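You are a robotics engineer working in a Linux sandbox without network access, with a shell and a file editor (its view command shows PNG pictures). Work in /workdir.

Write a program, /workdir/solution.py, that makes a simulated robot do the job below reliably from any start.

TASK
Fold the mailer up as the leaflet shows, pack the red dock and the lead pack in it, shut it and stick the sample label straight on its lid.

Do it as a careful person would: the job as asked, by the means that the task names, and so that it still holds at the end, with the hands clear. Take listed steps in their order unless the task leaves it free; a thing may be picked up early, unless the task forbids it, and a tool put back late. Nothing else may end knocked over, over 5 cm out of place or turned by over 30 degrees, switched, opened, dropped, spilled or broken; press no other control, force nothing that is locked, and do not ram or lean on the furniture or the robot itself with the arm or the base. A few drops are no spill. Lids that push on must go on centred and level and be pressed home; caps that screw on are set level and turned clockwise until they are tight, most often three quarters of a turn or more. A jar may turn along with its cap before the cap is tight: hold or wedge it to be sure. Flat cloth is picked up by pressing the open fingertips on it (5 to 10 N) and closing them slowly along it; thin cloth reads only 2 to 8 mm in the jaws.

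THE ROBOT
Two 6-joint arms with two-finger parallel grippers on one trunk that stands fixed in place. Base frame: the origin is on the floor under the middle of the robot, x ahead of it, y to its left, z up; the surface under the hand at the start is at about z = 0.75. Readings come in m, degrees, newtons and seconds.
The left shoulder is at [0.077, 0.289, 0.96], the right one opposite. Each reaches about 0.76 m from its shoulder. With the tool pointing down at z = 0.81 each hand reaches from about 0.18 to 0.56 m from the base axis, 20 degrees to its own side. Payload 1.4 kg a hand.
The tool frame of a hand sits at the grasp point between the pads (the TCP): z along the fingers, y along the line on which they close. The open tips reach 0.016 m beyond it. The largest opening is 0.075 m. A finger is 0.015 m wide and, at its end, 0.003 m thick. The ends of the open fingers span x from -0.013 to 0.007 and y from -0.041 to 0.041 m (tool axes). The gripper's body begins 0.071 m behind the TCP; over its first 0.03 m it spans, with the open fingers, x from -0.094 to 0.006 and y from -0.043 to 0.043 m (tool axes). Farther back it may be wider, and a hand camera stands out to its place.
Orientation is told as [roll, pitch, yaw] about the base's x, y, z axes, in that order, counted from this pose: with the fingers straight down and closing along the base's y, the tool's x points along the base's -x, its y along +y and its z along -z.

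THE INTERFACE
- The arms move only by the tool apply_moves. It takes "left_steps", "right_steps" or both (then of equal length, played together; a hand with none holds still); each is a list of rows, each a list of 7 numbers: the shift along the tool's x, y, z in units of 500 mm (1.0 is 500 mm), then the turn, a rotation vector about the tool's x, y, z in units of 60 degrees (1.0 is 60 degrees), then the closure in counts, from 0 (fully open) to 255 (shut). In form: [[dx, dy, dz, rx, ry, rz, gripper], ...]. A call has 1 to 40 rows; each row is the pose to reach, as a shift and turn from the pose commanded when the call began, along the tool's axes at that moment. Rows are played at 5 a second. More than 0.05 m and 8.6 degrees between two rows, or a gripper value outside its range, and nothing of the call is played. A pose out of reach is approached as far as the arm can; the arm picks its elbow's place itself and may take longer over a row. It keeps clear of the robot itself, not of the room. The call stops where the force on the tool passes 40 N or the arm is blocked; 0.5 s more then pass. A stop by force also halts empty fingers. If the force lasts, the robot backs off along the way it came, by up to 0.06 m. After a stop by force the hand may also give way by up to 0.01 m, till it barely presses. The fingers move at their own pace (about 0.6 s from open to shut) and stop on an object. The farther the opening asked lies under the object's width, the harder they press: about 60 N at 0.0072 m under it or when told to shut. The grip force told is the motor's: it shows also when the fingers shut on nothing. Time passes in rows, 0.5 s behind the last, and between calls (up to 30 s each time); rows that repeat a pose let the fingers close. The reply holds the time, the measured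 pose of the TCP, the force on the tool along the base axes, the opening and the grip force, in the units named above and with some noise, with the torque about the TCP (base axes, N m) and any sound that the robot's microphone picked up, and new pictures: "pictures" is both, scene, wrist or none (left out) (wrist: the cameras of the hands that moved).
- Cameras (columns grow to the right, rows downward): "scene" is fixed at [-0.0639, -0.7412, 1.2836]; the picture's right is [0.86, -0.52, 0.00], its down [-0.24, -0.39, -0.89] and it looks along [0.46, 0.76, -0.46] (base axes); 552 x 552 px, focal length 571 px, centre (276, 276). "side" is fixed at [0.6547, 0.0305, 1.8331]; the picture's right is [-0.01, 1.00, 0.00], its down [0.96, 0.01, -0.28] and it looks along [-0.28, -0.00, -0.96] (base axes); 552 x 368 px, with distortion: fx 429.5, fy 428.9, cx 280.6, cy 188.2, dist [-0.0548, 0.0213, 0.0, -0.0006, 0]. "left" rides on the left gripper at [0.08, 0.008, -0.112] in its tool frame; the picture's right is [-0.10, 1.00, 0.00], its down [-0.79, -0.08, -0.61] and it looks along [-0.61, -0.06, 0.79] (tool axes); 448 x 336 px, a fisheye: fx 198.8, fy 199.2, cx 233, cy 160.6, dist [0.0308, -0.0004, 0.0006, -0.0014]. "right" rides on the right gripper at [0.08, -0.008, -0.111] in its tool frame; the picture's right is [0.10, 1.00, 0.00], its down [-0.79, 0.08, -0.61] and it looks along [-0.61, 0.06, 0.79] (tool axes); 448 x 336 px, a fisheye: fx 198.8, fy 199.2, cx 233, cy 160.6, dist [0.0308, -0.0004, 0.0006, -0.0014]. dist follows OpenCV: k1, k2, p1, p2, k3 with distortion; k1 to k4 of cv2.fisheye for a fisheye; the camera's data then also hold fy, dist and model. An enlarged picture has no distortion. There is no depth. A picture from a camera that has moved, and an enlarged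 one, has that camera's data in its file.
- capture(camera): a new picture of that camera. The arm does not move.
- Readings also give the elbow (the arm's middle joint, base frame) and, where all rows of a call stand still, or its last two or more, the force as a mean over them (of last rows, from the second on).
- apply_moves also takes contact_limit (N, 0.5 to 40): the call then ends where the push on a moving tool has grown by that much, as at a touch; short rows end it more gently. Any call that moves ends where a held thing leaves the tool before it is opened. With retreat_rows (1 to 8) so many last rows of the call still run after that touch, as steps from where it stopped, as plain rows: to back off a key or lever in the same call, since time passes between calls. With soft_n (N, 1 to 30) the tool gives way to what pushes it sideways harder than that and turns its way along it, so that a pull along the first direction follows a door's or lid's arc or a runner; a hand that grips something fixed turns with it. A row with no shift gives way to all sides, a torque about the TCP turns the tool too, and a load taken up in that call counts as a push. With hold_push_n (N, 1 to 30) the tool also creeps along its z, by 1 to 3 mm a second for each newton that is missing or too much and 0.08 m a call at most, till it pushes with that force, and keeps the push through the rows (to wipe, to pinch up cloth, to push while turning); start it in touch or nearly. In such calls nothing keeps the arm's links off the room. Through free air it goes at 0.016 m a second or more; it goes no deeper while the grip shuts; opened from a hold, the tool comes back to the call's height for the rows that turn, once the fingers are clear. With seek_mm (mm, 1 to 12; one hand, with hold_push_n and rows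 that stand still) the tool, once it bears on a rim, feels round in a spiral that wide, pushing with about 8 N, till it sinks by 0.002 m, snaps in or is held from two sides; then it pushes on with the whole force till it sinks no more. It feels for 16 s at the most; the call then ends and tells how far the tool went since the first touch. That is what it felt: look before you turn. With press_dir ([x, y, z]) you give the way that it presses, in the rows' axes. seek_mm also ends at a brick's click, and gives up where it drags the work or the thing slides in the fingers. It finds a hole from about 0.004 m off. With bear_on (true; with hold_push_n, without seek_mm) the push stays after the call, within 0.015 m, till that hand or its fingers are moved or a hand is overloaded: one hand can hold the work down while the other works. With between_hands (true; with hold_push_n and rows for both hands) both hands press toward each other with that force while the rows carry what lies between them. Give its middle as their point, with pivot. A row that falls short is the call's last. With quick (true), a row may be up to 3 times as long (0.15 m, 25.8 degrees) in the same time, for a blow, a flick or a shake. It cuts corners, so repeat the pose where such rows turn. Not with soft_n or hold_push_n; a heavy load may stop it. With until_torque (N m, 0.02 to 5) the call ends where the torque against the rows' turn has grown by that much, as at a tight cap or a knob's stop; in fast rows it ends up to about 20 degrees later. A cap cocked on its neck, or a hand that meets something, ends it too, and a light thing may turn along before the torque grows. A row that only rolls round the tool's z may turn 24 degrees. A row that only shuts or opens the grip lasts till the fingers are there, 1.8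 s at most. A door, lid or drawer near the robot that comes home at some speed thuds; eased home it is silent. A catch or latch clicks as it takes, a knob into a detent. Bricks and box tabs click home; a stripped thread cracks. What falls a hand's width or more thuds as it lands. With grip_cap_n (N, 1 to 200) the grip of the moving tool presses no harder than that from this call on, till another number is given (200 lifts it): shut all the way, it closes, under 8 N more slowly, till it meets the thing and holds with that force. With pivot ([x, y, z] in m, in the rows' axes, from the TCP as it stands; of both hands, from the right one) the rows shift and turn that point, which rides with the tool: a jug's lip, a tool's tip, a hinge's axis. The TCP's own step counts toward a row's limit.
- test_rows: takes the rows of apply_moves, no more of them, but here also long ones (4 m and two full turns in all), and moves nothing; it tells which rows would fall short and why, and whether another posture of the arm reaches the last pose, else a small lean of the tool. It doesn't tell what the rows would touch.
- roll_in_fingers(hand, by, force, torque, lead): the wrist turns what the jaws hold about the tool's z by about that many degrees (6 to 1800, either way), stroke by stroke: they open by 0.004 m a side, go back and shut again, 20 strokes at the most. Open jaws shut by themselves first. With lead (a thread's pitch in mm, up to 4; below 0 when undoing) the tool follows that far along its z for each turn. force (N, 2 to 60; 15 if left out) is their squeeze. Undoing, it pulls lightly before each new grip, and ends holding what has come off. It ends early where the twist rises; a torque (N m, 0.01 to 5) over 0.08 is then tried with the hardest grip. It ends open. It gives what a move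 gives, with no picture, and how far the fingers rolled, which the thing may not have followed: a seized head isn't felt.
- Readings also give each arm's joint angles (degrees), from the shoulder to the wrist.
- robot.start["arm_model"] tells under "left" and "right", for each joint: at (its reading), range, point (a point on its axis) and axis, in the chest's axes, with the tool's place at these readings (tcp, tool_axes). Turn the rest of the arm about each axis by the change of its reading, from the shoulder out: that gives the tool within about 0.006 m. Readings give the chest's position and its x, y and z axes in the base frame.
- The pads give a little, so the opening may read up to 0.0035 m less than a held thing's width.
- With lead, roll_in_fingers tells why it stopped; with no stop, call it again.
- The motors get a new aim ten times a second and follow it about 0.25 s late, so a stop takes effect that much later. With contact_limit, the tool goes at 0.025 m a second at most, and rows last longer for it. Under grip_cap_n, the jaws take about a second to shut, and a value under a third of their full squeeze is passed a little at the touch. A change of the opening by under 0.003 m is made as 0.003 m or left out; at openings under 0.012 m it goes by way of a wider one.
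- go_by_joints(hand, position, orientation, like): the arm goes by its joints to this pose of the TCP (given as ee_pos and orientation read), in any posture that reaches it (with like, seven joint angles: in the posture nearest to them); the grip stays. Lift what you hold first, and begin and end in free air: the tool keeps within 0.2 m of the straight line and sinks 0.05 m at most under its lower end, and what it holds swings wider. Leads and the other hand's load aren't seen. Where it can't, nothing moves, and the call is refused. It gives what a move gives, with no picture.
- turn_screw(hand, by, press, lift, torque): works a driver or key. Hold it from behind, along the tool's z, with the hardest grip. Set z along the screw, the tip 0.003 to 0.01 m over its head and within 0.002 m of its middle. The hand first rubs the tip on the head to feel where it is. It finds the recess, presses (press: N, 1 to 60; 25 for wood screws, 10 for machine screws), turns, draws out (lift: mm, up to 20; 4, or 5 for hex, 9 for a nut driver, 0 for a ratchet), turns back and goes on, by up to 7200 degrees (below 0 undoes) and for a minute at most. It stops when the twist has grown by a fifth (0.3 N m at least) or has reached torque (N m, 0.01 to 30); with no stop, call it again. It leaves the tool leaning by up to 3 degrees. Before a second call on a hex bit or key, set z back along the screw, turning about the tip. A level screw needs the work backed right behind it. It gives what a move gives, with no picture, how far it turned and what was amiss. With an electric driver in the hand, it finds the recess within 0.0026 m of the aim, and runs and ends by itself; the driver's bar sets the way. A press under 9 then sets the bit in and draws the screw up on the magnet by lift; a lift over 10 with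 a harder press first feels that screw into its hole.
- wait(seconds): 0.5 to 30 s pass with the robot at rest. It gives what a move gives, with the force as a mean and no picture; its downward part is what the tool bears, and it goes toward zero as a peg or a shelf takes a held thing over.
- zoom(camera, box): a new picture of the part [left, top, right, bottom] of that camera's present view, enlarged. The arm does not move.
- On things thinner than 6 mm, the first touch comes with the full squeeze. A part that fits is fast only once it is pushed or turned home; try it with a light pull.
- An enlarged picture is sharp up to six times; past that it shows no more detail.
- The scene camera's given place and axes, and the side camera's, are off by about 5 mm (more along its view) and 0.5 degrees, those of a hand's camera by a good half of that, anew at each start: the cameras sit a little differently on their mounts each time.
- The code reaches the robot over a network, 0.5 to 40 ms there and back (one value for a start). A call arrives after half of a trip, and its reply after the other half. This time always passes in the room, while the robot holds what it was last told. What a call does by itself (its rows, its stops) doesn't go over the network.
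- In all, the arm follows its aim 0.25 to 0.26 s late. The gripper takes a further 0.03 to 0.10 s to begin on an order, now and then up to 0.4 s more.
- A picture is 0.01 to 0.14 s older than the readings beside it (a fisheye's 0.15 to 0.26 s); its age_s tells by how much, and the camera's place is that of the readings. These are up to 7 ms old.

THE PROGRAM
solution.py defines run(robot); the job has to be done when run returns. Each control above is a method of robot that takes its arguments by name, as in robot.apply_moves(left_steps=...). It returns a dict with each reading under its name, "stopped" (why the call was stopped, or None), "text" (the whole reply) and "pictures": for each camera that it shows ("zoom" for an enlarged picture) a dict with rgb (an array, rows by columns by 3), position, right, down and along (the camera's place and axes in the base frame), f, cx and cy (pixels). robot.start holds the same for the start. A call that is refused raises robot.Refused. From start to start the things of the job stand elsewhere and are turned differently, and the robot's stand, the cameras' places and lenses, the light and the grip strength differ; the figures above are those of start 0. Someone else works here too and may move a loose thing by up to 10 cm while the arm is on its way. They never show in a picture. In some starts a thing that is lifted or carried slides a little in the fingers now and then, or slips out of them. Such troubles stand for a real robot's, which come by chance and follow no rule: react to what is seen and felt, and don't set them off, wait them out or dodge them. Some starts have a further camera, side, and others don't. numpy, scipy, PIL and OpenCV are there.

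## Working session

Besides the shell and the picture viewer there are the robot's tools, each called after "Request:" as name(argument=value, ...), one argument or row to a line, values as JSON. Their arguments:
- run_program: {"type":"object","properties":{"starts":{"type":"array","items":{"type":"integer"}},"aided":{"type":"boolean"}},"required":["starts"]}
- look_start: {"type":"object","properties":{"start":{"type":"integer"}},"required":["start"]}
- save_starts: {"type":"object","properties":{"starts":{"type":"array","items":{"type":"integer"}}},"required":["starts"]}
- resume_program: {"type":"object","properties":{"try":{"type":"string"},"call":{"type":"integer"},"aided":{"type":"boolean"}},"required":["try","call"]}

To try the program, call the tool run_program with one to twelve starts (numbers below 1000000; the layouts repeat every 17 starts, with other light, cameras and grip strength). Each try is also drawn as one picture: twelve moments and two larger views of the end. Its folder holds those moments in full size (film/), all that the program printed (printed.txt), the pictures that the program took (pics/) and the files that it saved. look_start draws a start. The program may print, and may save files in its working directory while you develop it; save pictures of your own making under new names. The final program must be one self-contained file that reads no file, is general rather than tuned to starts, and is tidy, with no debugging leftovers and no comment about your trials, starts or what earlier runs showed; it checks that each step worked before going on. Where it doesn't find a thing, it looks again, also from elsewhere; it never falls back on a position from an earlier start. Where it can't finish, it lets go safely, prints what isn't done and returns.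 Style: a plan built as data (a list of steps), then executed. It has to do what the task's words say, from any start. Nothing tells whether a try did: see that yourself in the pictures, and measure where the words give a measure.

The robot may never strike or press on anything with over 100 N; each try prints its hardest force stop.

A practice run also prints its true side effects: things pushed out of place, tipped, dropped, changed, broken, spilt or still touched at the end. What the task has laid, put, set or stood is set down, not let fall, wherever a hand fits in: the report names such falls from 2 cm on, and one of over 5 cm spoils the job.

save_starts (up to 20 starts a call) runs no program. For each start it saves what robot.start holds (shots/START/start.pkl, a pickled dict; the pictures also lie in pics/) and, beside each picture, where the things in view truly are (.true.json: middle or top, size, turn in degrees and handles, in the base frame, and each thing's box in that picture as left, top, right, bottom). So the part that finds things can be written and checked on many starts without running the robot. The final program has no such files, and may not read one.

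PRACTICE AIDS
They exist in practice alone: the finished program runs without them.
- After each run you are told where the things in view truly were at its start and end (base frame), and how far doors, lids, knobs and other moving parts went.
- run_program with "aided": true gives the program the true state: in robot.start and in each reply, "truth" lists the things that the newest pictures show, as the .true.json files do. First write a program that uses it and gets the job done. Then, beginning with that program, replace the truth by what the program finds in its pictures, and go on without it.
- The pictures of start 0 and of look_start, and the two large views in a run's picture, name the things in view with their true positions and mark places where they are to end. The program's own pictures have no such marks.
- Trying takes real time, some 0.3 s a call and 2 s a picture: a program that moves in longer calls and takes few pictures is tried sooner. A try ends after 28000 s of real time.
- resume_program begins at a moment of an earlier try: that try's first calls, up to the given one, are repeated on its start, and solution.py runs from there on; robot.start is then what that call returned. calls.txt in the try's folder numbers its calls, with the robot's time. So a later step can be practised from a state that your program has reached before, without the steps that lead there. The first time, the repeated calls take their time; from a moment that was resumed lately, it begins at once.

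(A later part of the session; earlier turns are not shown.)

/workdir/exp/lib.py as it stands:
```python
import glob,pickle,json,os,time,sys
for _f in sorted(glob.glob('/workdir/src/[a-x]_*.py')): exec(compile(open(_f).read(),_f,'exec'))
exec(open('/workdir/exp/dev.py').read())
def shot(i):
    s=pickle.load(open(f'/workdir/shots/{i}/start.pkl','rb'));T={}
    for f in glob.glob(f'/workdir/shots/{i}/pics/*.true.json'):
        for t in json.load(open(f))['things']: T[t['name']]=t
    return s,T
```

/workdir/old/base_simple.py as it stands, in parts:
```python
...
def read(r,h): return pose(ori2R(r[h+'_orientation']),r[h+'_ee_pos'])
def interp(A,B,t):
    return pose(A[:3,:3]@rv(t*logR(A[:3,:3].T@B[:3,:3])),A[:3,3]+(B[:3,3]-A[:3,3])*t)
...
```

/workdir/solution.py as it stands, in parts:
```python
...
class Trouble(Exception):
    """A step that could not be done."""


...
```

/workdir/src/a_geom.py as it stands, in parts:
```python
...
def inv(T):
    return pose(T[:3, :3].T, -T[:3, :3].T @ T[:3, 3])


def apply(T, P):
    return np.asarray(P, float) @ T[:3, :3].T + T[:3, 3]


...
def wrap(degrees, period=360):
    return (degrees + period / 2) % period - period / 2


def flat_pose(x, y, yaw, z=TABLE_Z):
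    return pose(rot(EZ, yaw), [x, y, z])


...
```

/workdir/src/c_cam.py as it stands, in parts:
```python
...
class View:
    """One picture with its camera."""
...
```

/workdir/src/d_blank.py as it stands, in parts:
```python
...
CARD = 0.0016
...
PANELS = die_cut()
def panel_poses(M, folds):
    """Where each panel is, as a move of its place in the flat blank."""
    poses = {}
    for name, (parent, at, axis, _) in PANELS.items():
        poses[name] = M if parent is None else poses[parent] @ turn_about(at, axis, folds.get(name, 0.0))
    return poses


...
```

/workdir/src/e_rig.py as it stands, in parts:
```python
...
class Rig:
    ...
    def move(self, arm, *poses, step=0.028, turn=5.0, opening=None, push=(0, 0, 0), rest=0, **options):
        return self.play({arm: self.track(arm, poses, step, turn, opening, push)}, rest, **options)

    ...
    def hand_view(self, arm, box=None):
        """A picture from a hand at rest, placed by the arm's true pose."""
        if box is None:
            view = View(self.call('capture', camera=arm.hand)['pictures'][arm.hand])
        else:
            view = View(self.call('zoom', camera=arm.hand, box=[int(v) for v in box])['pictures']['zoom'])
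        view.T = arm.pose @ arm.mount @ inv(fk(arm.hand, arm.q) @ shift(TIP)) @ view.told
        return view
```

```bash
cd /workdir
cat exp/maps.py; python3 - <<'E'
exec(open('exp/lib.py').read())
for i in range(17):
    s,T=shot(i);m=T['mailer'];M=flat_pose(*m['centre'][:2],m['yaw']+90)
    f=lambda n:(lambda p:'%4.0f %4.0f y%4.0f'%(p[0]*1e3,p[1]*1e3,wrap(T[n]['yaw']-m['yaw']-90)))(apply(inv(M),T[n]['centre'])) if n in T else '-'
    print(i,np.round(m['centre'][:2],2),m['yaw']+90,'| tray',f('sample tray'),'| feeder',f('label feeder'),'| label',f('sample label'),[k for k in T if not k.startswith(('mailer','sample','label','red','lead'))])
E
```

```text
exec(open('exp/lib.py').read())
for z in(0,0.065,0.12,0.18):
    o=[]
    for tilt in(-30,-15,0,15,30,45,60,75):
        rs=[r for r in np.arange(0.1,0.8,0.01) if joint_margin(ik('left',pose(tool_axes(0,-tilt,0),[0.06+r,0.3,.75+z])@shift(-TIP)))>3]
        o.append('%d:%.2f-%.2f'%(tilt,min(rs),max(rs)) if rs else '%d:none'%tilt)
    print(z,*o)
tiles=[]
for i in range(17):
    s,T=shot(i);v=View(s['pictures']['side']);st=0.003
    xs=np.arange(1.0,-0.05,-st);ys=np.arange(0.7,-0.65,-st)
    g=np.stack(np.meshgrid(xs,ys,[.75],indexing='ij'),-1)[:,:,0];uv=v.project(g);im=(v.colours(uv)*v.inside(uv)[...,None]).astype('u1').copy()
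    px=lambda x,y:(int((0.7-y)/st),int((1.0-x)/st))
    for y in(.3,-.3): cv2.circle(im,px(.06,y),4,(255,0,0),-1);cv2.circle(im,px(.06,y),int(.5/st),(255,255,0),1)
    cv2.circle(im,px(.35,0),3,(0,255,0),-1);cv2.putText(im,str(i),(5,20),0,0.7,(255,255,255),2);tiles.append(im)
tiles+=[0*im]*3
save('v/a',np.vstack([np.hstack(tiles[k:k+4]) for k in range(0,20,4)]))
0 [0.38 0.04] -16.0 | tray    1 -334 y -93 | feeder - | label    9  293 y -54 []
1 [0.48 0.03] -56.0 | tray  243 -267 y 140 | feeder - | label -240  265 y -82 []
2 [ 0.44 -0.2 ] 17.0 | tray -166 -204 y  14 | feeder - | label  210  339 y-126 []
3 [0.38 0.05] -3.0 | tray - | feeder - | label  -53  359 y-109 []
4 [0.38 0.04] -18.0 | tray  109 -300 y  21 | feeder - | label -192  334 y -81 []
5 [0.4  0.15] 14.0 | tray - | feeder    3  361 y -74 | label  -38  348 y -74 []
6 [0.36 0.04] 31.0 | tray -122 -246 y 173 | feeder - | label  182  357 y-143 []
7 [0.45 0.16] -12.0 | tray  103 -366 y  41 | feeder - | label  -53  285 y -45 []
8 [ 0.28 -0.11] -20.0 | tray - | feeder - | label   33  368 y -92 []
9 [0.41 0.03] 3.0 | tray  -55 -316 y 137 | feeder - | label    2  360 y -63 []
10 [0.29 0.11] 28.0 | tray - | feeder - | label  108  352 y-119 []
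11 [ 0.3  -0.05] -28.0 | tray  176 -256 y -47 | feeder - | label  -27  317 y -52 []
12 [0.4  0.09] -18.0 | tray - | feeder - | label -116  379 y -66 []
13 [0.41 0.09] -9.0 | tray   54 -366 y -63 | feeder - | label -152  285 y -43 []
14 [0.46 0.05] -36.0 | tray - | feeder - | label -186  283 y -81 []
15 [0.34 0.07] 16.0 | tray - | feeder  155  243 y-117 | label  117  262 y-117 []
16 [0.26 0.35] 31.0 | tray - | feeder - | label  -50  333 y -63 []
```

```bash
cd /workdir && python3 exp/maps.py >/dev/null
```

```text
(no output)
```

View /workdir/v/a.png

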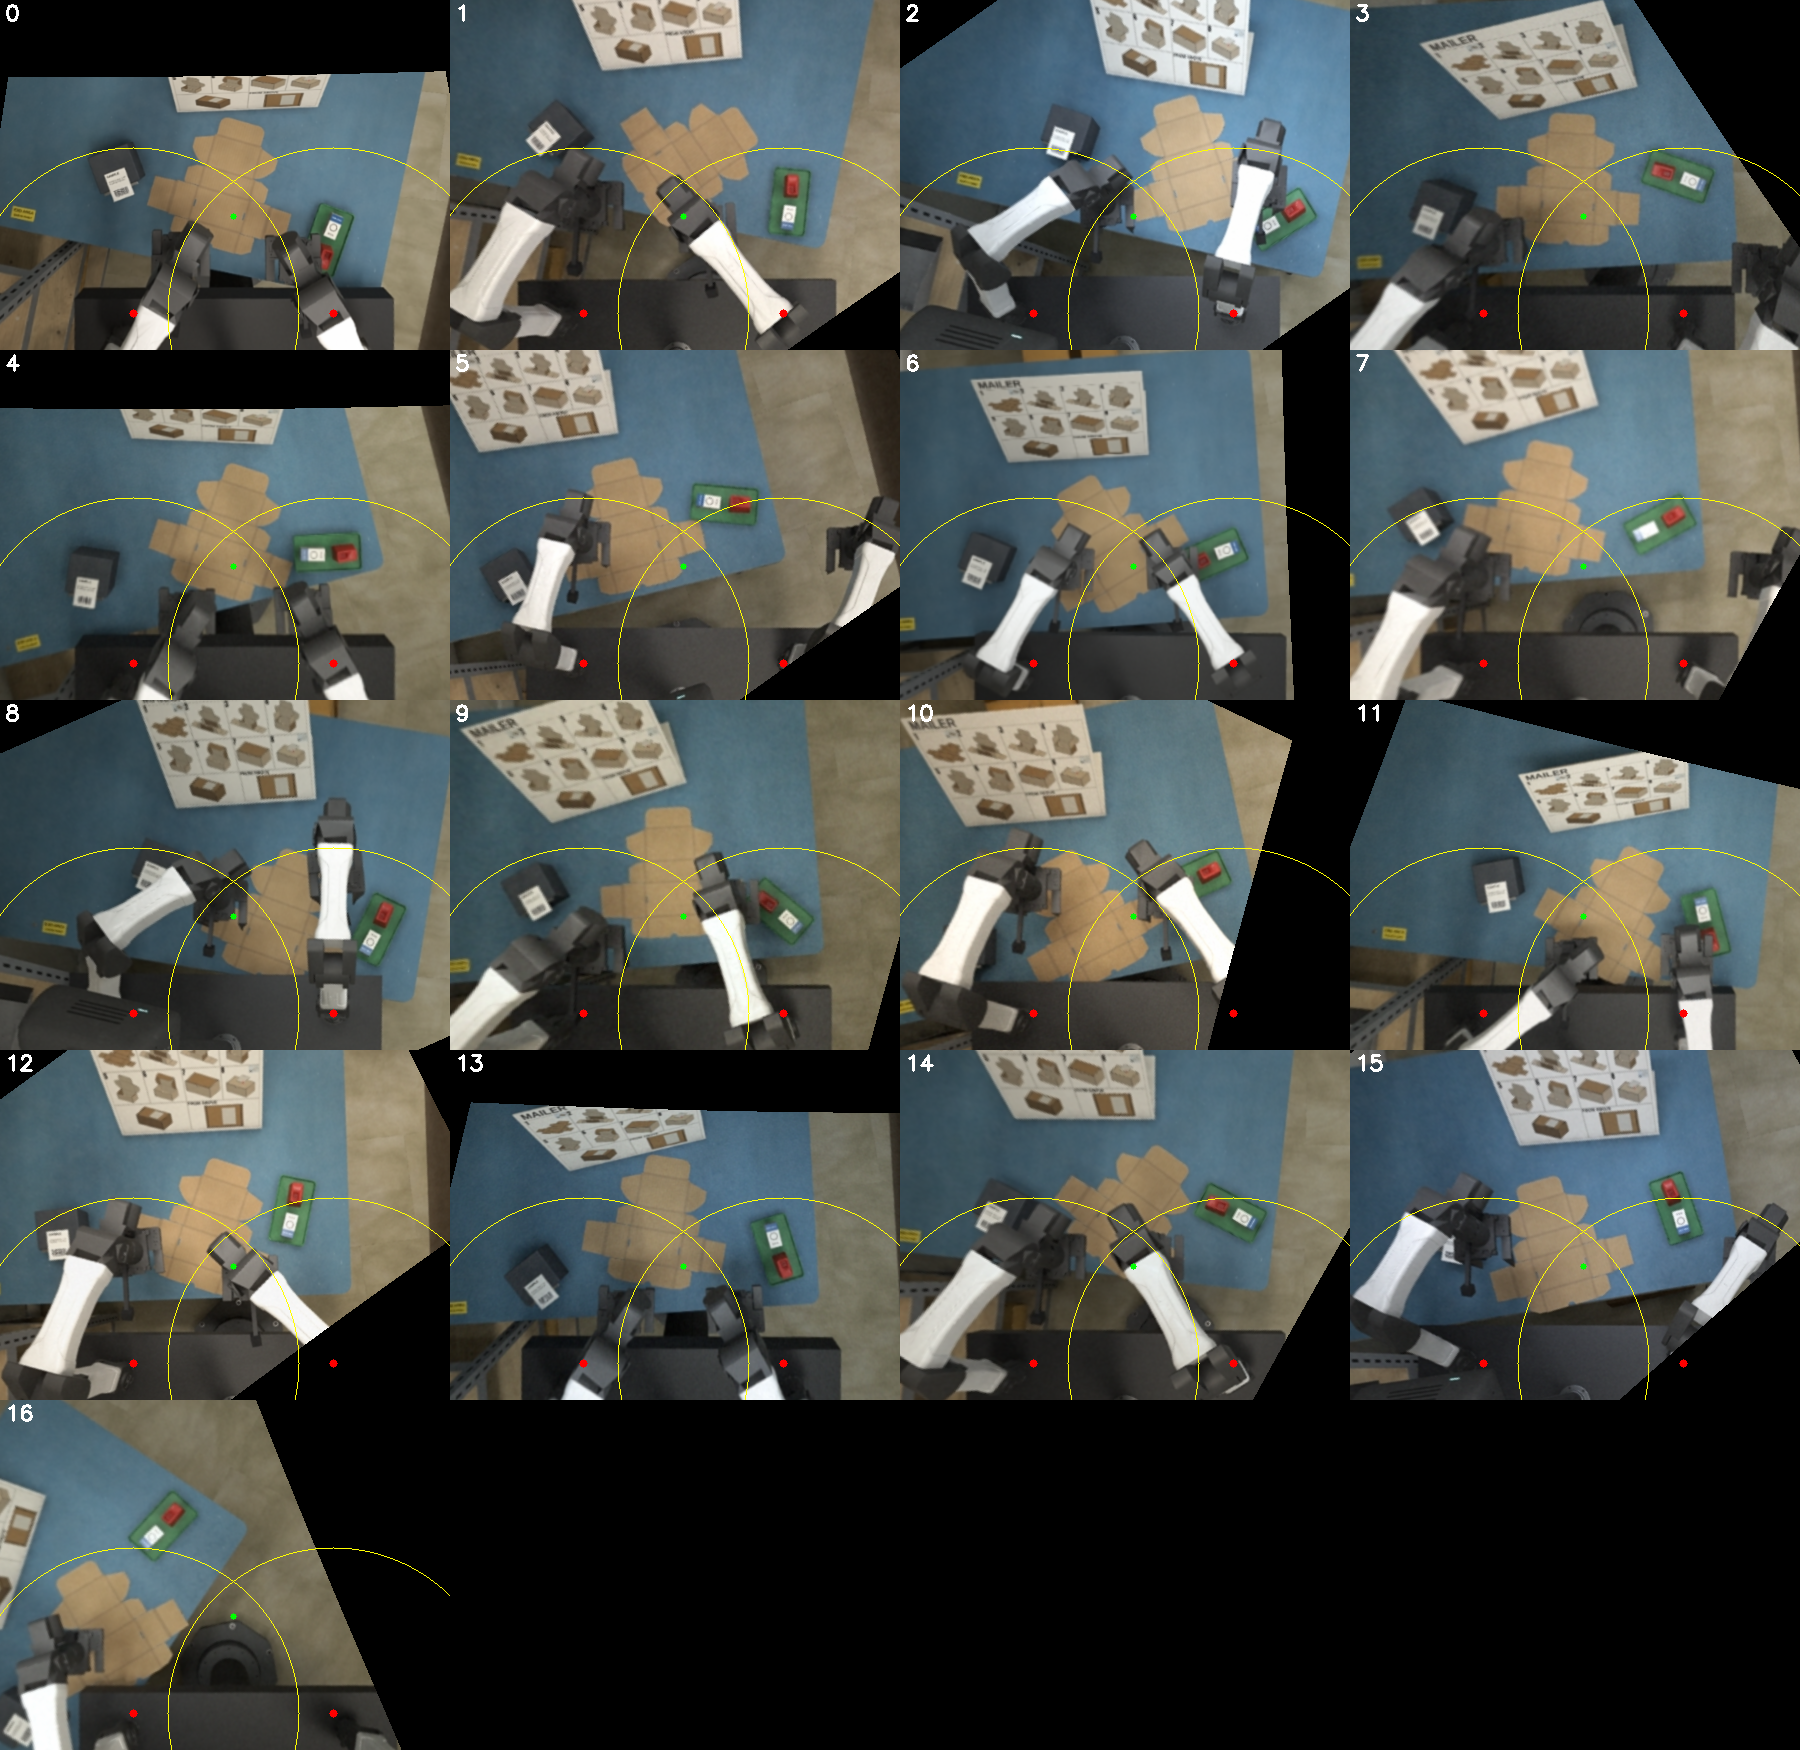

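```bash
cd /workdir && cp -r src old/src1 && cat > src/a_geom.py <<'E'
import numpy as np
import cv2
from scipy.ndimage import map_coordinates
from scipy.optimize import least_squares
from scipy.spatial import ConvexHull
from scipy.spatial.transform import Rotation

# ---------------------------------------------------------------- geometry
TABLE_Z = 0.75
DOWN = np.diag([-1.0, 1.0, -1.0])
EX, EY, EZ = np.eye(3)


class Trouble(Exception):
    """A step that could not be done."""


def rv(v):
    """Rotation matrices of rotation vectors."""
    v = np.array(v, float)
    return Rotation.from_rotvec(v.reshape(-1, 3)).as_matrix().reshape(v.shape + (3,))


def rot(axis, degrees):
    return rv(np.asarray(axis, float) * np.radians(degrees)[..., None])


def log_rot(R):
    return Rotation.from_matrix(R.reshape(-1, 3, 3)).as_rotvec().reshape(R.shape[:-1])


def turned(R, v):
    return (R @ np.asarray(v, float)[..., None])[..., 0]


def pose(R, p):
    T = np.zeros(np.broadcast_shapes(np.shape(R)[:-2], np.shape(p)[:-1]) + (4, 4))
    T[..., :3, :3], T[..., :3, 3], T[..., 3, 3] = R, p, 1
    return T


def shift(p):
    return pose(np.eye(3), p)


def turn_about(point, axis, degrees):
    R = rot(axis, degrees)
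    return pose(R, point - turned(R, point))


def inv(T):
    R = T[..., :3, :3].swapaxes(-1, -2)
    return pose(R, -turned(R, T[..., :3, 3]))


def apply(T, P):
    """Points moved by one pose, or a list of points moved by each of many poses."""
    P = np.asarray(P, float) @ T[..., :3, :3].swapaxes(-1, -2)
    return P + (T[..., None, :3, 3] if P.ndim >= T.ndim > 2 else T[..., :3, 3])


def blend(A, B, t):
    t = np.asarray(t, float)[..., None]
    return pose(A[:3, :3] @ rv(t * log_rot(A[:3, :3].T @ B[:3, :3])), A[:3, 3] + t * (B[:3, 3] - A[:3, 3]))


def gap(A, B):
    """Distance (m) and angle (degrees) between poses."""
    D = inv(A) @ B
    return norm(D[..., :3, 3]), np.degrees(norm(log_rot(D[..., :3, :3])))


def norm(v):
    return np.linalg.norm(v, axis=-1)


def unit(v):
    v = np.asarray(v, float)
    return v / norm(v)[..., None]


def mm(*v):
    return np.array(v, float) / 1000


def wrap(degrees, period=360):
    return (degrees + period / 2) % period - period / 2


def flat_pose(x, y, yaw, z=TABLE_Z):
    return pose(rot(EZ, yaw), np.stack(np.broadcast_arrays(x, y, z), -1))


def yaw_of(T):
    return np.degrees(np.arctan2(T[..., 1, 0], T[..., 0, 0]))


def tool_axes(roll, pitch, yaw):
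    return rot(EZ, yaw) @ rot(EY, pitch) @ rot(EX, roll) @ DOWN


def pointing(fingers, camera):
    """Tool axes with the fingers along one direction and the camera's side toward another."""
    z = unit(fingers)
    y = unit(np.cross(z, camera))
    return np.stack(np.broadcast_arrays(np.cross(y, z), y, z), -1)


def search(cost, size, first=None, count=160, rounds=7, spread=1.0):
    """Lowest cost found by sampling ever closer round the best samples, and where it lies."""
    best = np.zeros(size) if first is None else first
    X = best + spread * RANDOM.standard_normal((3 * count, size))
    for k in range(rounds):
        X[0] = best
        costs = cost(X)
        order = np.argsort(costs)
        best, lowest, parents = X[order[0]], costs[order[0]], X[order[:max(2, 14 - 2 * k)]]
        X = parents[RANDOM.integers(len(parents), size=count)]
        X = X + spread * 0.45 * 0.72 ** k * RANDOM.standard_normal(X.shape) * (RANDOM.random(X.shape) < 0.6)
    return lowest, best


RANDOM = np.random.default_rng(0)

E
cat > src/b_kin.py <<'E'
# ---------------------------------------------------------------- arm model
# A hand's pose has the tool's axes and its origin between the fingertips.
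SIDE = {'left': 1, 'right': -1}
JOINT_RANGE = np.radians([[-148, 173], [-88, 118], [22, 175], [-88, 88], [2, 178], [-118, 118]])
FRICTION = np.radians([0.35, 1.1, 0.65, 0.68, 0.8, 0.65])     # how far a joint trails its command
BACKLASH = np.radians([0.19, 0.05, 0.06, 0.1, 0.12, 0.14])
STIFFNESS = np.array([80.0, 80, 80, 10, 10, 10])              # N m per radian
SAG = np.radians([0, 0.1, 0.22, 0.2, 0.5, 0])                 # per N m of gravity load
TIP = shift(mm(1, 0, 16))                                     # from the TCP
OPEN, SHUT = 0.075, 0.0


def arm_chain(s):
    points = np.array([[.06, .3 * s, .9191], [.08, .3 * s, .96], [.08, .3 * s, 1.224],
                       [.02, .3 * s, 1.469], [.02, .3 * s, 1.543], [.02, .3 * s, 1.543]])
    axes = np.array([-s * EZ, EY, EY, EY, -s * EX, EY])
    return points, axes, pose([[1, 0, 0], [0, 0, -s], [0, s, 0]], [.064, .1337 * s, 1.543]) @ TIP


CHAIN = {hand: arm_chain(s) for hand, s in SIDE.items()}


def link_moves(hand, q):
    """How each link has moved from its place in the stretched arm."""
    points, axes, _ = CHAIN[hand]
    T = turn_about(points, axes, np.degrees(q))
    for j in range(1, 6):
        T[..., j, :, :] = T[..., j - 1, :, :] @ T[..., j, :, :]
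    return T


def fk(hand, q):
    return link_moves(hand, q)[..., 5, :, :] @ CHAIN[hand][2]


def ik(hand, T):
    """Joint angles for poses of the hand; out of reach, the elbow passes its range."""
    s, x, z = SIDE[hand], T[..., :3, 0], T[..., :3, 2]
    wrist = T[..., :3, 3] - 0.045 * x - 0.1823 * z - [0.06, 0.3 * s, 0.96]
    heading = np.arctan2(wrist[..., 1], wrist[..., 0])
    ahead = np.stack([np.cos(heading), np.sin(heading), 0 * heading], -1)
    pitch = np.arctan2((z * ahead).sum(-1), z[..., 2]) % (2 * np.pi)
    x0 = ahead * np.cos(pitch)[..., None] - EZ * np.sin(pitch)[..., None]
    r, h = norm(wrist[..., :2]) - 0.02 - 0.074 * np.sin(pitch), wrist[..., 2] - 0.074 * np.cos(pitch)
    upper, fore = 0.264, np.hypot(0.06, 0.245)
    c = (r * r + h * h - upper ** 2 - fore ** 2) / (2 * upper * fore)
    bend = np.arccos(np.clip(c, -1, 1)) - np.maximum(c - 1, 0)
    q2, q3 = np.arctan2(r, h) - np.arctan2(fore * np.sin(bend), upper + fore * np.cos(bend)), bend + np.arctan2(0.06, 0.245)
    return np.stack([-s * heading, q2, q3, pitch - q2 - q3, np.arccos(np.clip(-s * np.cross(ahead, z)[..., 2], -1, 1)),
                     np.arctan2(-s * (x * np.cross(z, x0)).sum(-1), (x * x0).sum(-1))], -1)


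def joint_margin(q):
    """Degrees left to the nearest joint stop."""
    return np.degrees(np.minimum(q - JOINT_RANGE[:, 0], JOINT_RANGE[:, 1] - q).min(-1))


def joint_lines(hand, q):
    T, (points, axes, tool) = link_moves(hand, q), CHAIN[hand]
    return turned(T[..., :3, :3], points) + T[..., :3, 3], turned(T[..., :3, :3], axes), T[..., 5, :, :] @ tool


def gravity_load(hand, q):
    P, A, T = joint_lines(hand, q)
    masses = [(P[..., 1:3, :].mean(-2), 1.2, 2), (P[..., 2:4, :].mean(-2), 1.0, 3),
              (P[..., 4, :] + 0.04 * SIDE[hand] * A[..., 4, :], 0.4, 4), (apply(T, mm(-45, 0, -126)), 0.9, 6)]
    return sum(9.81 * mass * np.cross(centre[..., None, :] - P, A)[..., 2] * (np.arange(6) < n) for centre, mass, n in masses)


def give(hand, q, push):
    """How far each joint's command must lead for the fingertips to push with that force."""
    P, A, T = joint_lines(hand, q)
    return turned(np.cross(A, T[..., None, :3, 3] - P), push) / STIFFNESS


def beads(a, b, radius, n):
    """A row of balls from a to b: x, y, z and radius, given in mm."""
    return np.linspace([*a, np.ravel(radius)[0]], [*b, np.ravel(radius)[-1]], n) / 1000


# The arm as balls: one finger and the hand in the hand's axes, the links as in the stretched left arm.
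FINGER = np.concatenate([beads((3, 1.3, -3), (2, 3, -28), (2.5, 4.5), 4), beads((-3, 1.3, -3), (-13, 3, -28), (2.5, 4.5), 4),
                         beads((-1, 5, -42), (-5, 10, -66), (7, 12), 3), beads((-23, 5, -42), (-62, 10, -68), (7, 12), 4),
                         beads((-82, 11, -83), (-8, 11, -83), 14, 4)])
HAND = np.concatenate([beads((-45, 0, -150), (-45, 0, -125), 34, 2), beads((84, 0, -135), (84, 0, -135), 21, 1),
                       beads((5, 0, -150), (52, 0, -141), 11, 3), beads((-85, 0, -115), (-85, 0, -115), 24, 1)]
                      + [beads((-76, y, -102), (-12, y, -102), 19, 3) for y in (-29, 0, 29)])
LINKS = {4: beads((20, 305, 1543), (20, 270, 1543), 38, 2), 3: beads((-20, 300, 1500), (-45, 300, 1543), 40, 2),
         2: beads((20, 300, 1469), (20, 300, 1224), 42, 7), 1: beads((80, 300, 1224), (80, 300, 1030), 48, 4)}
RADII = np.concatenate([FINGER, FINGER, HAND, *LINKS.values()])[:, 3]
FROM_TIP = np.r_[-FINGER[:, 2], -FINGER[:, 2], -HAND[:, 2], np.full(sum(map(len, LINKS.values())), 0.2)]


def arm_balls(hand, q, opening):
    """Centres of the arm's balls."""
    T = link_moves(hand, q)
    finger = FINGER[:, :3] + np.asarray(opening, float)[..., None, None] * EY / 2
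    tool = T[..., 5, :, :] @ CHAIN[hand][2]
    return np.concatenate([apply(tool, finger), apply(tool, finger * [1, -1, 1]), apply(tool, HAND[:, :3])]
                          + [apply(T[..., j, :, :], balls[:, :3] * [1, SIDE[hand], 1]) for j, balls in LINKS.items()], -2)


E
cat > /tmp/t.py <<'E'
import numpy as np,time
O={}
for f in('a_geom','b_kin'): exec(open(f'/workdir/old/src1/{f}.py').read(),O)
for f in('a_geom','b_kin'): exec(open(f'/workdir/src/{f}.py').read())
for h in SIDE:
    q=np.radians([30,20,80,60,70,40])+np.random.randn(1000,6)*0.3
    t=time.time();T=fk(h,q);q2=ik(h,T);B=arm_balls(h,q,0.02);print(time.time()-t,B.shape,np.median(np.abs(q-q2).max(1)),np.abs(T[0]-O['fk'](h,q[0])@TIP).max())
    print(gravity_load(h,q)[0]-O['gravity_load'](h,q[0]),give(h,q,np.array([1,2,3.]))[0]-O['give'](h,q[0],np.array([1,2,3.])))
E
python3 /tmp/t.py
```

```text
0.008256912231445312 (1000, 69, 3) 1.5543122344752192e-15 2.220446049250313e-16
[ 0.00000000e+00  1.91113460e-03  1.91113460e-03  1.91113460e-03
  4.99600361e-16 -1.46458041e-16] [-3.46944695e-18 -1.04083409e-17  0.00000000e+00  5.55111512e-17
 -6.59194921e-17  2.21177243e-17]
0.007546663284301758 (1000, 69, 3) 1.5543122344752192e-15 6.661338147750939e-16
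[0.00000000e+00 1.95403963e-03 1.95403963e-03 1.95403963e-03
 1.02695630e-15 1.93362904e-16] [ 7.80625564e-18 -1.73472348e-17 -1.38777878e-17 -7.63278329e-17
 -8.32667268e-17  1.04083409e-17]
```

```bash
cd /workdir && cat > src/e_room.py <<'E'
# ---------------------------------------------------------------- room for the arms
def slab(outline, low, high):
    """The bounding planes of a convex outline that is thick from low to high."""
    corners = cv2.convexHull(np.float32(outline)[:, :2] * 1000)
    corners = cv2.approxPolyDP(corners, 1.5, True)[:, 0] / 1000
    sides = np.insert(ConvexHull(corners).equations, 2, 0, 1)
    return np.r_[np.resize(sides, (8, 4)), [[0, 0, 1, -high], [0, 0, -1, low]]]


def block(T, length, width, low, high):
    return slab(np.array([[1, 1], [1, -1], [-1, -1], [-1, 1]]) * [length / 2, width / 2], low, high) @ inv(T)


PANEL_SLABS = np.array([slab(outline, 0, CARD) for _, _, _, outline in PANELS.values()])
SHELF = block(np.eye(4), 0.31, 0.94, 0.0, 0.925)
WANTED = np.clip(0.15 * FROM_TIP, 0.002, 0.015)


def slab_distances(slabs, points):
    d = (slabs.swapaxes(0, 1).reshape(-1, 4).astype(np.float32) @ np.c_[points, np.ones(len(points))].T.astype(np.float32))
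    d = d.reshape(10, len(slabs), -1)
    side, face = d[:8].max(0), d[8:].max(0)
    return np.hypot(np.maximum(side, 0), np.maximum(face, 0)) + np.minimum(np.maximum(side, face), 0)


class Room:
    """The mailer as it was last seen, and what else stands on the bench."""

    def __init__(self):
        self.M, self.folds, self.things = None, {}, {}

    def crowding(self, balls, folds=None, touching=(), reach=0.03):
        """For each arm in a batch: 0 with room to spare, 1 where it touches something, more where it cuts into it.

        The last bit of the fingers may touch what is named in touching."""
        names, slabs = ['shelf', *self.things], [SHELF, *self.things.values()]
        if self.M is not None:
            for k, (name, T) in enumerate(panel_poses(self.M, {**self.folds, **(folds or {})}).items()):
                if T[2, 2] < 0.999 or abs(T[2, 3] - TABLE_Z) > 0.002:
                    names.append(name)
                    slabs.append(PANEL_SLABS[k] @ inv(T))
        near = balls[:, :-4]
        d = slab_distances(np.array(slabs), near.reshape(-1, 3)).reshape(len(slabs), len(balls), -1)
        d = np.concatenate([d, [near[..., 2] - TABLE_Z - CARD]]) - RADII[:-4]
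        for k, name in enumerate(names + ['bench']):
            if name in touching:
                d[k][:, FROM_TIP[:-4] < (0.015 if name == 'bench' else reach)] = 1
        return np.maximum(1 - d.min(0) / WANTED[:-4], 0).max(1)


def arm_crowding(balls, others):
    """The same against balls of the other arm."""
    others = others.reshape(-1, 3)
    radii, from_tip = np.resize(RADII, len(others)), np.resize(FROM_TIP, len(others))
    A, B = balls.reshape(-1, 3).astype(np.float32) - others[0], others.astype(np.float32) - others[0]
    close = slab_near(A, B, 0.11)
    if not close.any():
        return np.zeros(len(balls))
    B, radii, from_tip = B[close], radii[close], from_tip[close]
    A, B = A.astype(np.float32), B.astype(np.float32)
    d = np.sqrt(np.maximum((A * A).sum(1)[:, None] - 2 * A @ B.T + (B * B).sum(1), 0)) - radii.astype(np.float32)
    return np.maximum(1 - (d.min(1).reshape(len(balls), -1) - RADII) / 0.018, 0).max(1)


def slab_near(A, B, reach):
    return ((B > A.min(0) - reach) & (B < A.max(0) + reach)).all(1)


def strain(q):
    """0 for joints well inside their range, 1 at a stop."""
    return np.maximum(1 - joint_margin(q) / 12, 0)


E
git init -q 2>/dev/null; rm src/e_rig.py; cat > src/f_rig.py <<'E'
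# ---------------------------------------------------------------- motion
NO_PUSH = np.zeros(3)


class Arm:
    """One arm: its readings, its command, and how its true pose differs from what is read."""

    def __init__(self, hand, reading):
        self.hand, self.s = hand, SIDE[hand]
        self.offset, self.lean, self.mount = np.zeros(6), np.zeros(6), np.eye(4)
        self.opening = OPEN
        self.update(reading)
        self.relax()

    def update(self, reading):
        h = self.hand
        self.told = pose(tool_axes(*reading[h + '_orientation']), reading[h + '_ee_pos']) @ TIP
        self.q = ik(h, self.told)
        self.width = reading[h + '_gripper_width']
        self.force = np.array(reading[h + '_contact_force'], float)

    def relax(self):
        """The command has become the measured pose."""
        self.command, self.aim, self.push = self.q.copy(), self.q.copy(), NO_PUSH

    def error(self, q, lean=0.0):
        return self.offset + SAG * gravity_load(self.hand, q) - BACKLASH * lean

    def true_pose(self, q, lean=0.0):
        return fk(self.hand, q + self.error(q, lean))

    @property
    def pose(self):
        return self.true_pose(self.q, self.lean)

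    @property
    def goal(self):
        return self.true_pose(self.aim)

    def solve(self, T):
        """Joint readings at which the hand truly is at T."""
        q = ik(self.hand, T)
        return q - self.error(q)

    def bodies(self, T=None, opening=None, push=None):
        """The arm's balls where it truly is and where its command lies."""
        T, opening, push = (self.goal, self.opening, self.push) if T is None else (T, opening, push)
        q = self.solve(T)
        return arm_balls(self.hand, np.stack([ik(self.hand, T), q + give(self.hand, q, push)]), opening)

    def commands(self, track):
        """The joint command for each step of a track: led by friction and by the push."""
        q, openings, pushes = track
        leans, last = [], self.aim if self.push.any() else self.q
        for step in q:
            self.lean = np.clip(self.lean + (step - last) / np.radians(0.2), -1, 1)
            leans.append(self.lean)
            last = step
        self.aim, self.push = q[-1], pushes[-1]
        return np.c_[q + FRICTION * np.array(leans) + BACKLASH * np.array(leans) + give(self.hand, q, pushes), openings]

    def rows(self, commands):
        D = TIP @ inv(fk(self.hand, self.command)) @ fk(self.hand, commands[:, :6]) @ inv(TIP)
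        self.command, self.opening = commands[-1, :6], commands[-1, 6]
        closure = np.clip(255 * (1 - commands[:, 6] / OPEN), 0, 255)
        return np.c_[D[:, :3, 3] / 0.5, np.degrees(log_rot(D[:, :3, :3])) / 60, closure].tolist()


def resample(values, counts):
    """Each stretch between two rows of values cut into so many steps."""
    return np.concatenate([np.linspace(a, b, n + 1)[1:] for a, b, n in zip(values, values[1:], counts)])


def steps_for(poses, step, turn):
    distance, angle = gap(poses[:-1], poses[1:])
    return np.ceil(np.maximum(np.maximum(distance / step, angle / turn), 1e-6)).astype(int)


class Rig:
    """Both arms, the cameras and the room."""

    def __init__(self, robot):
        self.robot, self.reply, self.room = robot, robot.start, Room()
        self.arms = {hand: Arm(hand, robot.start) for hand in SIDE}
        self.left, self.right = self.arms.values()

    def other(self, arm):
        return self.right if arm is self.left else self.left

    def call(self, name, **arguments):
        reply = getattr(self.robot, name)(**arguments)
        if 'left_ee_pos' in reply:
            for line in reply['text'].split('\n'):  # DEV
                if line and not line.startswith(('t:', 'left_', 'right_', 'chest', 'left joints', 'right joints')):  # DEV
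                    print('   !', self.robot.n, line[:170])  # DEV
            self.reply = reply
            for arm in self.arms.values():
                arm.update(reply)
        return reply

    def send(self, commands, **options):
        """Plays joint commands of one or both arms, in rows that are short enough."""
        commands = {arm: np.r_[[[*arm.command, arm.opening]], c] for arm, c in commands.items()}
        counts = np.max([steps_for(fk(arm.hand, c[:, :6]) @ inv(TIP), 0.042, 7.5) for arm, c in commands.items()], 0)
        commands = {arm: resample(c, counts) for arm, c in commands.items()}
        for k in range(0, counts.sum(), 40):
            reply = self.call('apply_moves', **{arm.hand + '_steps': arm.rows(c[k:k + 40]) for arm, c in commands.items()}, **options)
            if reply['stopped'] or 'out of reach' in reply['text']:
                for arm in commands:
                    self.call('go_by_joints', hand=arm.hand, position=list(self.reply[arm.hand + '_ee_pos']),
                              orientation=list(self.reply[arm.hand + '_orientation']))
                    arm.relax()
                raise Trouble('a move fell short: %s' % (reply['stopped'] or 'out of reach'))
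        return reply

    def play(self, tracks, rest=0, **options):
        """Plays the tracks of one or both arms together; the shorter one is stretched."""
        n = max(len(track[0]) for track in tracks.values())
        stretch = np.minimum(np.arange(1, n + rest + 1) / n, 1)
        return self.send({arm: arm.commands([part[np.ceil(stretch * len(part) - 1e-9).astype(int) - 1] for part in track])
                          for arm, track in tracks.items()}, **options)

    def line(self, arm, poses, opening=None, push=NO_PUSH, step=0.028, turn=5.0):
        """A track along straight lines through the poses."""
        poses = np.r_[[arm.goal], np.reshape(poses, (-1, 4, 4))]
        extras = np.zeros((len(poses), 4))
        extras[0], extras[1:, 0], extras[1:, 1:] = [arm.opening, *arm.push], arm.opening if opening is None else opening, push
        change = np.diff(extras, axis=0)
        counts = np.maximum(steps_for(poses, step, turn), np.ceil(np.maximum(norm(change[:, 1:]) / 2.5, abs(change[:, 0]) / 0.008))).astype(int)
        q = arm.solve(np.concatenate([blend(A, B, np.arange(1, n + 1) / n) for A, B, n in zip(poses, poses[1:], counts)]))
        if joint_margin(q).min() < 1:
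            raise Trouble('the %s hand cannot reach %s' % (arm.hand, np.round(poses[-1, :3, 3], 2)))
        extras = resample(extras, counts)
        return q, extras[:, 0], extras[:, 1:]

    def move(self, arm, poses, opening=None, push=NO_PUSH, step=0.028, turn=5.0, **options):
        return self.play({arm: self.line(arm, poses, opening, push, step, turn)}, **options)

    def route(self, arm, T, opening=None, touching=()):
        """A track through free air to T, by way of two postures that keep the arm clear."""
        opening = arm.opening if opening is None else opening
        first, last, others = arm.aim, arm.solve(T), self.other(arm).bodies()
        if joint_margin(last) < 1:
            raise Trouble('the %s hand cannot reach %s' % (arm.hand, np.round(T[:3, 3], 2)))
        scale = np.radians([12, 12, 15, 15, 15, 20])

        def curve(X, t):
            t = t[:, None]
            return first + (last - first) * t + 3 * t * (1 - t) * scale * ((1 - t) * X[:, None, :6] + t * X[:, None, 6:])

        def opening_at(t):
            return arm.opening + (opening - arm.opening) * np.clip(3 * t - 1, 0, 1)

        def tightness(X):
            t = (1 - np.cos(np.linspace(0, np.pi, 22))) / 2
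            q = curve(X, t)
            balls = arm_balls(arm.hand, q + arm.error((first + last) / 2), opening_at(t))
            balls = balls.reshape(-1, *balls.shape[2:])
            tight = np.maximum(self.room.crowding(balls, touching=touching), arm_crowding(balls, others)).reshape(len(X), -1)
            tips = balls[:, 0].reshape(len(X), -1, 3)
            away = np.minimum(norm(tips - tips[:, :1]), norm(tips - tips[:, -1:]))
            loose = self.room.crowding(balls - np.clip(0.3 * away, 0, 0.02).reshape(-1, 1, 1) * EZ, touching=touching).reshape(len(X), -1)
            return np.maximum(np.maximum(tight, 0.6 * np.minimum(loose, 1.5)), strain(q))

        def cost(X):
            tight = tightness(X)
            return (tight ** 2).max(1) + (tight ** 2).mean(1) + 0.01 * (X ** 2).sum(1)
        x = np.zeros(12)
        straight = tightness(x[None])[0]
        if straight.max() > max(0.3, straight[0], straight[-1]) + 0.05:
            x = search(cost, 12, count=24, rounds=6)[1]
            if tightness(x[None]).max() > max(0.92, straight[0] + 0.1):
                raise Trouble('no way for the %s hand to %s' % (arm.hand, np.round(T[:3, 3], 2)))
        t = np.linspace(0, 1, 41)
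        distance, angle = gap(*(lambda P: (P[:-1], P[1:]))(fk(arm.hand, curve(x[None], t)[0])))
        length = np.r_[0, np.cumsum(np.maximum(distance / 0.034, angle / 6.5) + 1e-6)]
        n = int(np.ceil(length[-1])) + 2
        even = np.arange(1, n + 1) / n
        t = np.interp(length[-1] * (even - 0.1 * np.sin(2 * np.pi * even) / np.pi), length, t)
        return curve(x[None], t)[0], opening_at(t), np.zeros((n, 3))

    def travel(self, arm, T, opening=None, touching=(), **options):
        return self.play({arm: self.route(arm, T, opening, touching)}, **options)

    def grip(self, arm, opening, **options):
        arm.opening = opening
        return self.send({arm: np.array([[*arm.command, opening]] * 2)}, **options)

    def settle(self, arm, tolerance=0.0012, tries=3):
        """Nudges each joint until the free hand is where it was sent."""
        for _ in range(tries):
            if gap(arm.pose, arm.goal)[0] < tolerance:
                break
            miss = arm.aim + BACKLASH * arm.lean - arm.q
            onward = miss * arm.lean > 0
            back = ~onward & (np.abs(miss) > np.radians([0.3, 0.15, 0.17, 0.3, 0.4, 0.6]))
            arm.lean = np.where(back, np.sign(miss), arm.lean)
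            lead = np.where(back, arm.aim + (0.9 * FRICTION + BACKLASH) * arm.lean, arm.command + miss * onward)
            self.send({arm: np.array([[*lead, arm.opening]])})

    def hand_view(self, arm, box=None):
        """A picture from a hand at rest, placed by the arm's true pose."""
        if box is None:
            view = View(self.call('capture', camera=arm.hand)['pictures'][arm.hand])
        else:
            view = View(self.call('zoom', camera=arm.hand, box=[int(v) for v in box])['pictures']['zoom'])
        view.T = arm.pose @ arm.mount @ inv(arm.told) @ view.told
        return view


E
mv src/f_calib.py src/g_calib.py
sed -i 's/inv(fk(arm.hand, arm.q) @ shift(TIP))/inv(arm.told)/g' src/g_calib.py
cat > src/h_stroke.py <<'E'
# ---------------------------------------------------------------- strokes
PAD, TIPS = mm(5.5, 0, 0), mm(5.5, 2.5, 0)       # half the size of a pad's end and of the shut fingertips


def key(point, axes, opening=SHUT, push=NO_PUSH, folds=None, centre=NO_PUSH, half=TIPS, toward=-EZ, share=0.0, back=0.0):
    """One moment of a stroke.

    The hand, turned like axes, has its point centre at point; of a patch round centre, the corner that leads
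    toward is meant. share blends the stroke's first and last free turn. back draws the hand back along its fingers."""
    return dict(point=np.array(point, float), axes=axes, opening=opening, push=np.array(push, float), folds=folds or {},
                centre=centre, half=half, toward=toward, share=share, back=back)


class Stroke:
    """A hand's way, told in the frame of the work, with some freedom in how the hand is turned.

    freedom holds rotation vectors (degrees) for its beginning and its end; slide holds shifts of the whole way."""

    def __init__(self, arm, frame, keys, freedom, touching, slide=(), reach=0.03):
        self.arm, self.frame, self.keys, self.touching, self.reach = arm, frame, keys, touching, reach
        self.freedom = [np.radians(np.reshape(f, (-1, 3))) for f in freedom]
        self.slide = np.reshape(slide, (-1, 3))
        self.size = sum(map(len, self.freedom)) + len(self.slide)
        self.x = np.zeros(self.size)
        self.openings = np.array([k['opening'] for k in keys])
        self.pushes = np.array([k['push'] for k in keys]) @ frame[:3, :3].T

    def poses(self, X=None):
        if X is None:
            return self.poses(self.x[None])[:, 0]
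        first, change, slide = np.split(2 * np.tanh(X / 2), np.cumsum([len(f) for f in self.freedom]), 1)
        poses = []
        for k in self.keys:
            R = rv(k['share'] * change @ self.freedom[1]) @ rv(first @ self.freedom[0]) @ k['axes']
            corner = k['centre'] + k['half'] * np.tanh(8 * k['toward'] @ R) + k['back'] * EZ
            poses.append(self.frame @ pose(R, k['point'] + slide @ self.slide - turned(R, corner)))
        return np.array(poses)

    def bodies(self):
        return self.arm.bodies(self.poses(), self.openings, self.pushes)

    def tightness(self, X, room, others):
        """How tight the way is at each key: 0 with room to spare, 1 at a touch or a joint's stop."""
        arm, tight = self.arm, []
        for n, (k, T, push) in enumerate(zip(self.keys, self.poses(X), self.pushes)):
            q = ik(arm.hand, T)
            balls, led = arm_balls(arm.hand, q, k['opening']), q - arm.offset + give(arm.hand, q, push)
            parts = [room.crowding(balls, k['folds'], self.touching, self.reach), strain(q - arm.offset), strain(led)]
            if others is not None:
                near = others[min(n, len(others) - 1)]
                parts += [arm_crowding(balls, near)] + [arm_crowding(arm_balls(arm.hand, led, k['opening']), near)] * bool(push.any())
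            tight.append(np.max(parts, 0))
        return np.array(tight)

    def choose(self, room, others=None, spread=1.0):
        """Picks the free turns; others holds the other arm's balls for each key, or once for all."""
        def cost(X):
            tight = self.tightness(X, room, others) ** 2
            return tight.max(0) + 0.3 * tight.mean(0) + 0.02 * (X ** 2).sum(1)
        self.cost, self.x = search(cost, self.size, self.x, count=50, rounds=6, spread=spread)
        self.tight = self.tightness(self.x[None], room, others).max()
        return self


def best_of(strokes, room, others=None):
    return min((s.choose(room, others) for s in strokes), key=lambda s: s.cost)


def plan_pair(room, strokes, holds):
    """The best of the working hand's strokes with the best of the other hand's holds."""
    pairs = []
    for stroke in sorted((s.choose(room) for s in strokes), key=lambda s: s.cost)[:2]:
        if pairs and stroke.cost > pairs[0][0]:
            break
        hold = best_of(holds([k['folds'] for k in stroke.keys]), room, [stroke.bodies()])
        for _ in range(3):
            if hold.tight < 0.4:
                break
            stroke.choose(room, [hold.bodies()[:, :3]], 0.6)
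            hold.choose(room, [stroke.bodies()], 0.6)
        pairs.append((max(stroke.cost, hold.cost), stroke, hold))
    _, stroke, hold = min(pairs, key=lambda p: p[0])
    print('   plan', stroke.arm.hand, round(stroke.tight, 2), stroke.x.round(1), round(hold.tight, 2), hold.x.round(1))  # DEV
    if max(stroke.tight, hold.tight) > 0.9:
        raise Trouble('there is no room for both hands')
    return stroke, hold


E
```

```text
(no output)
```

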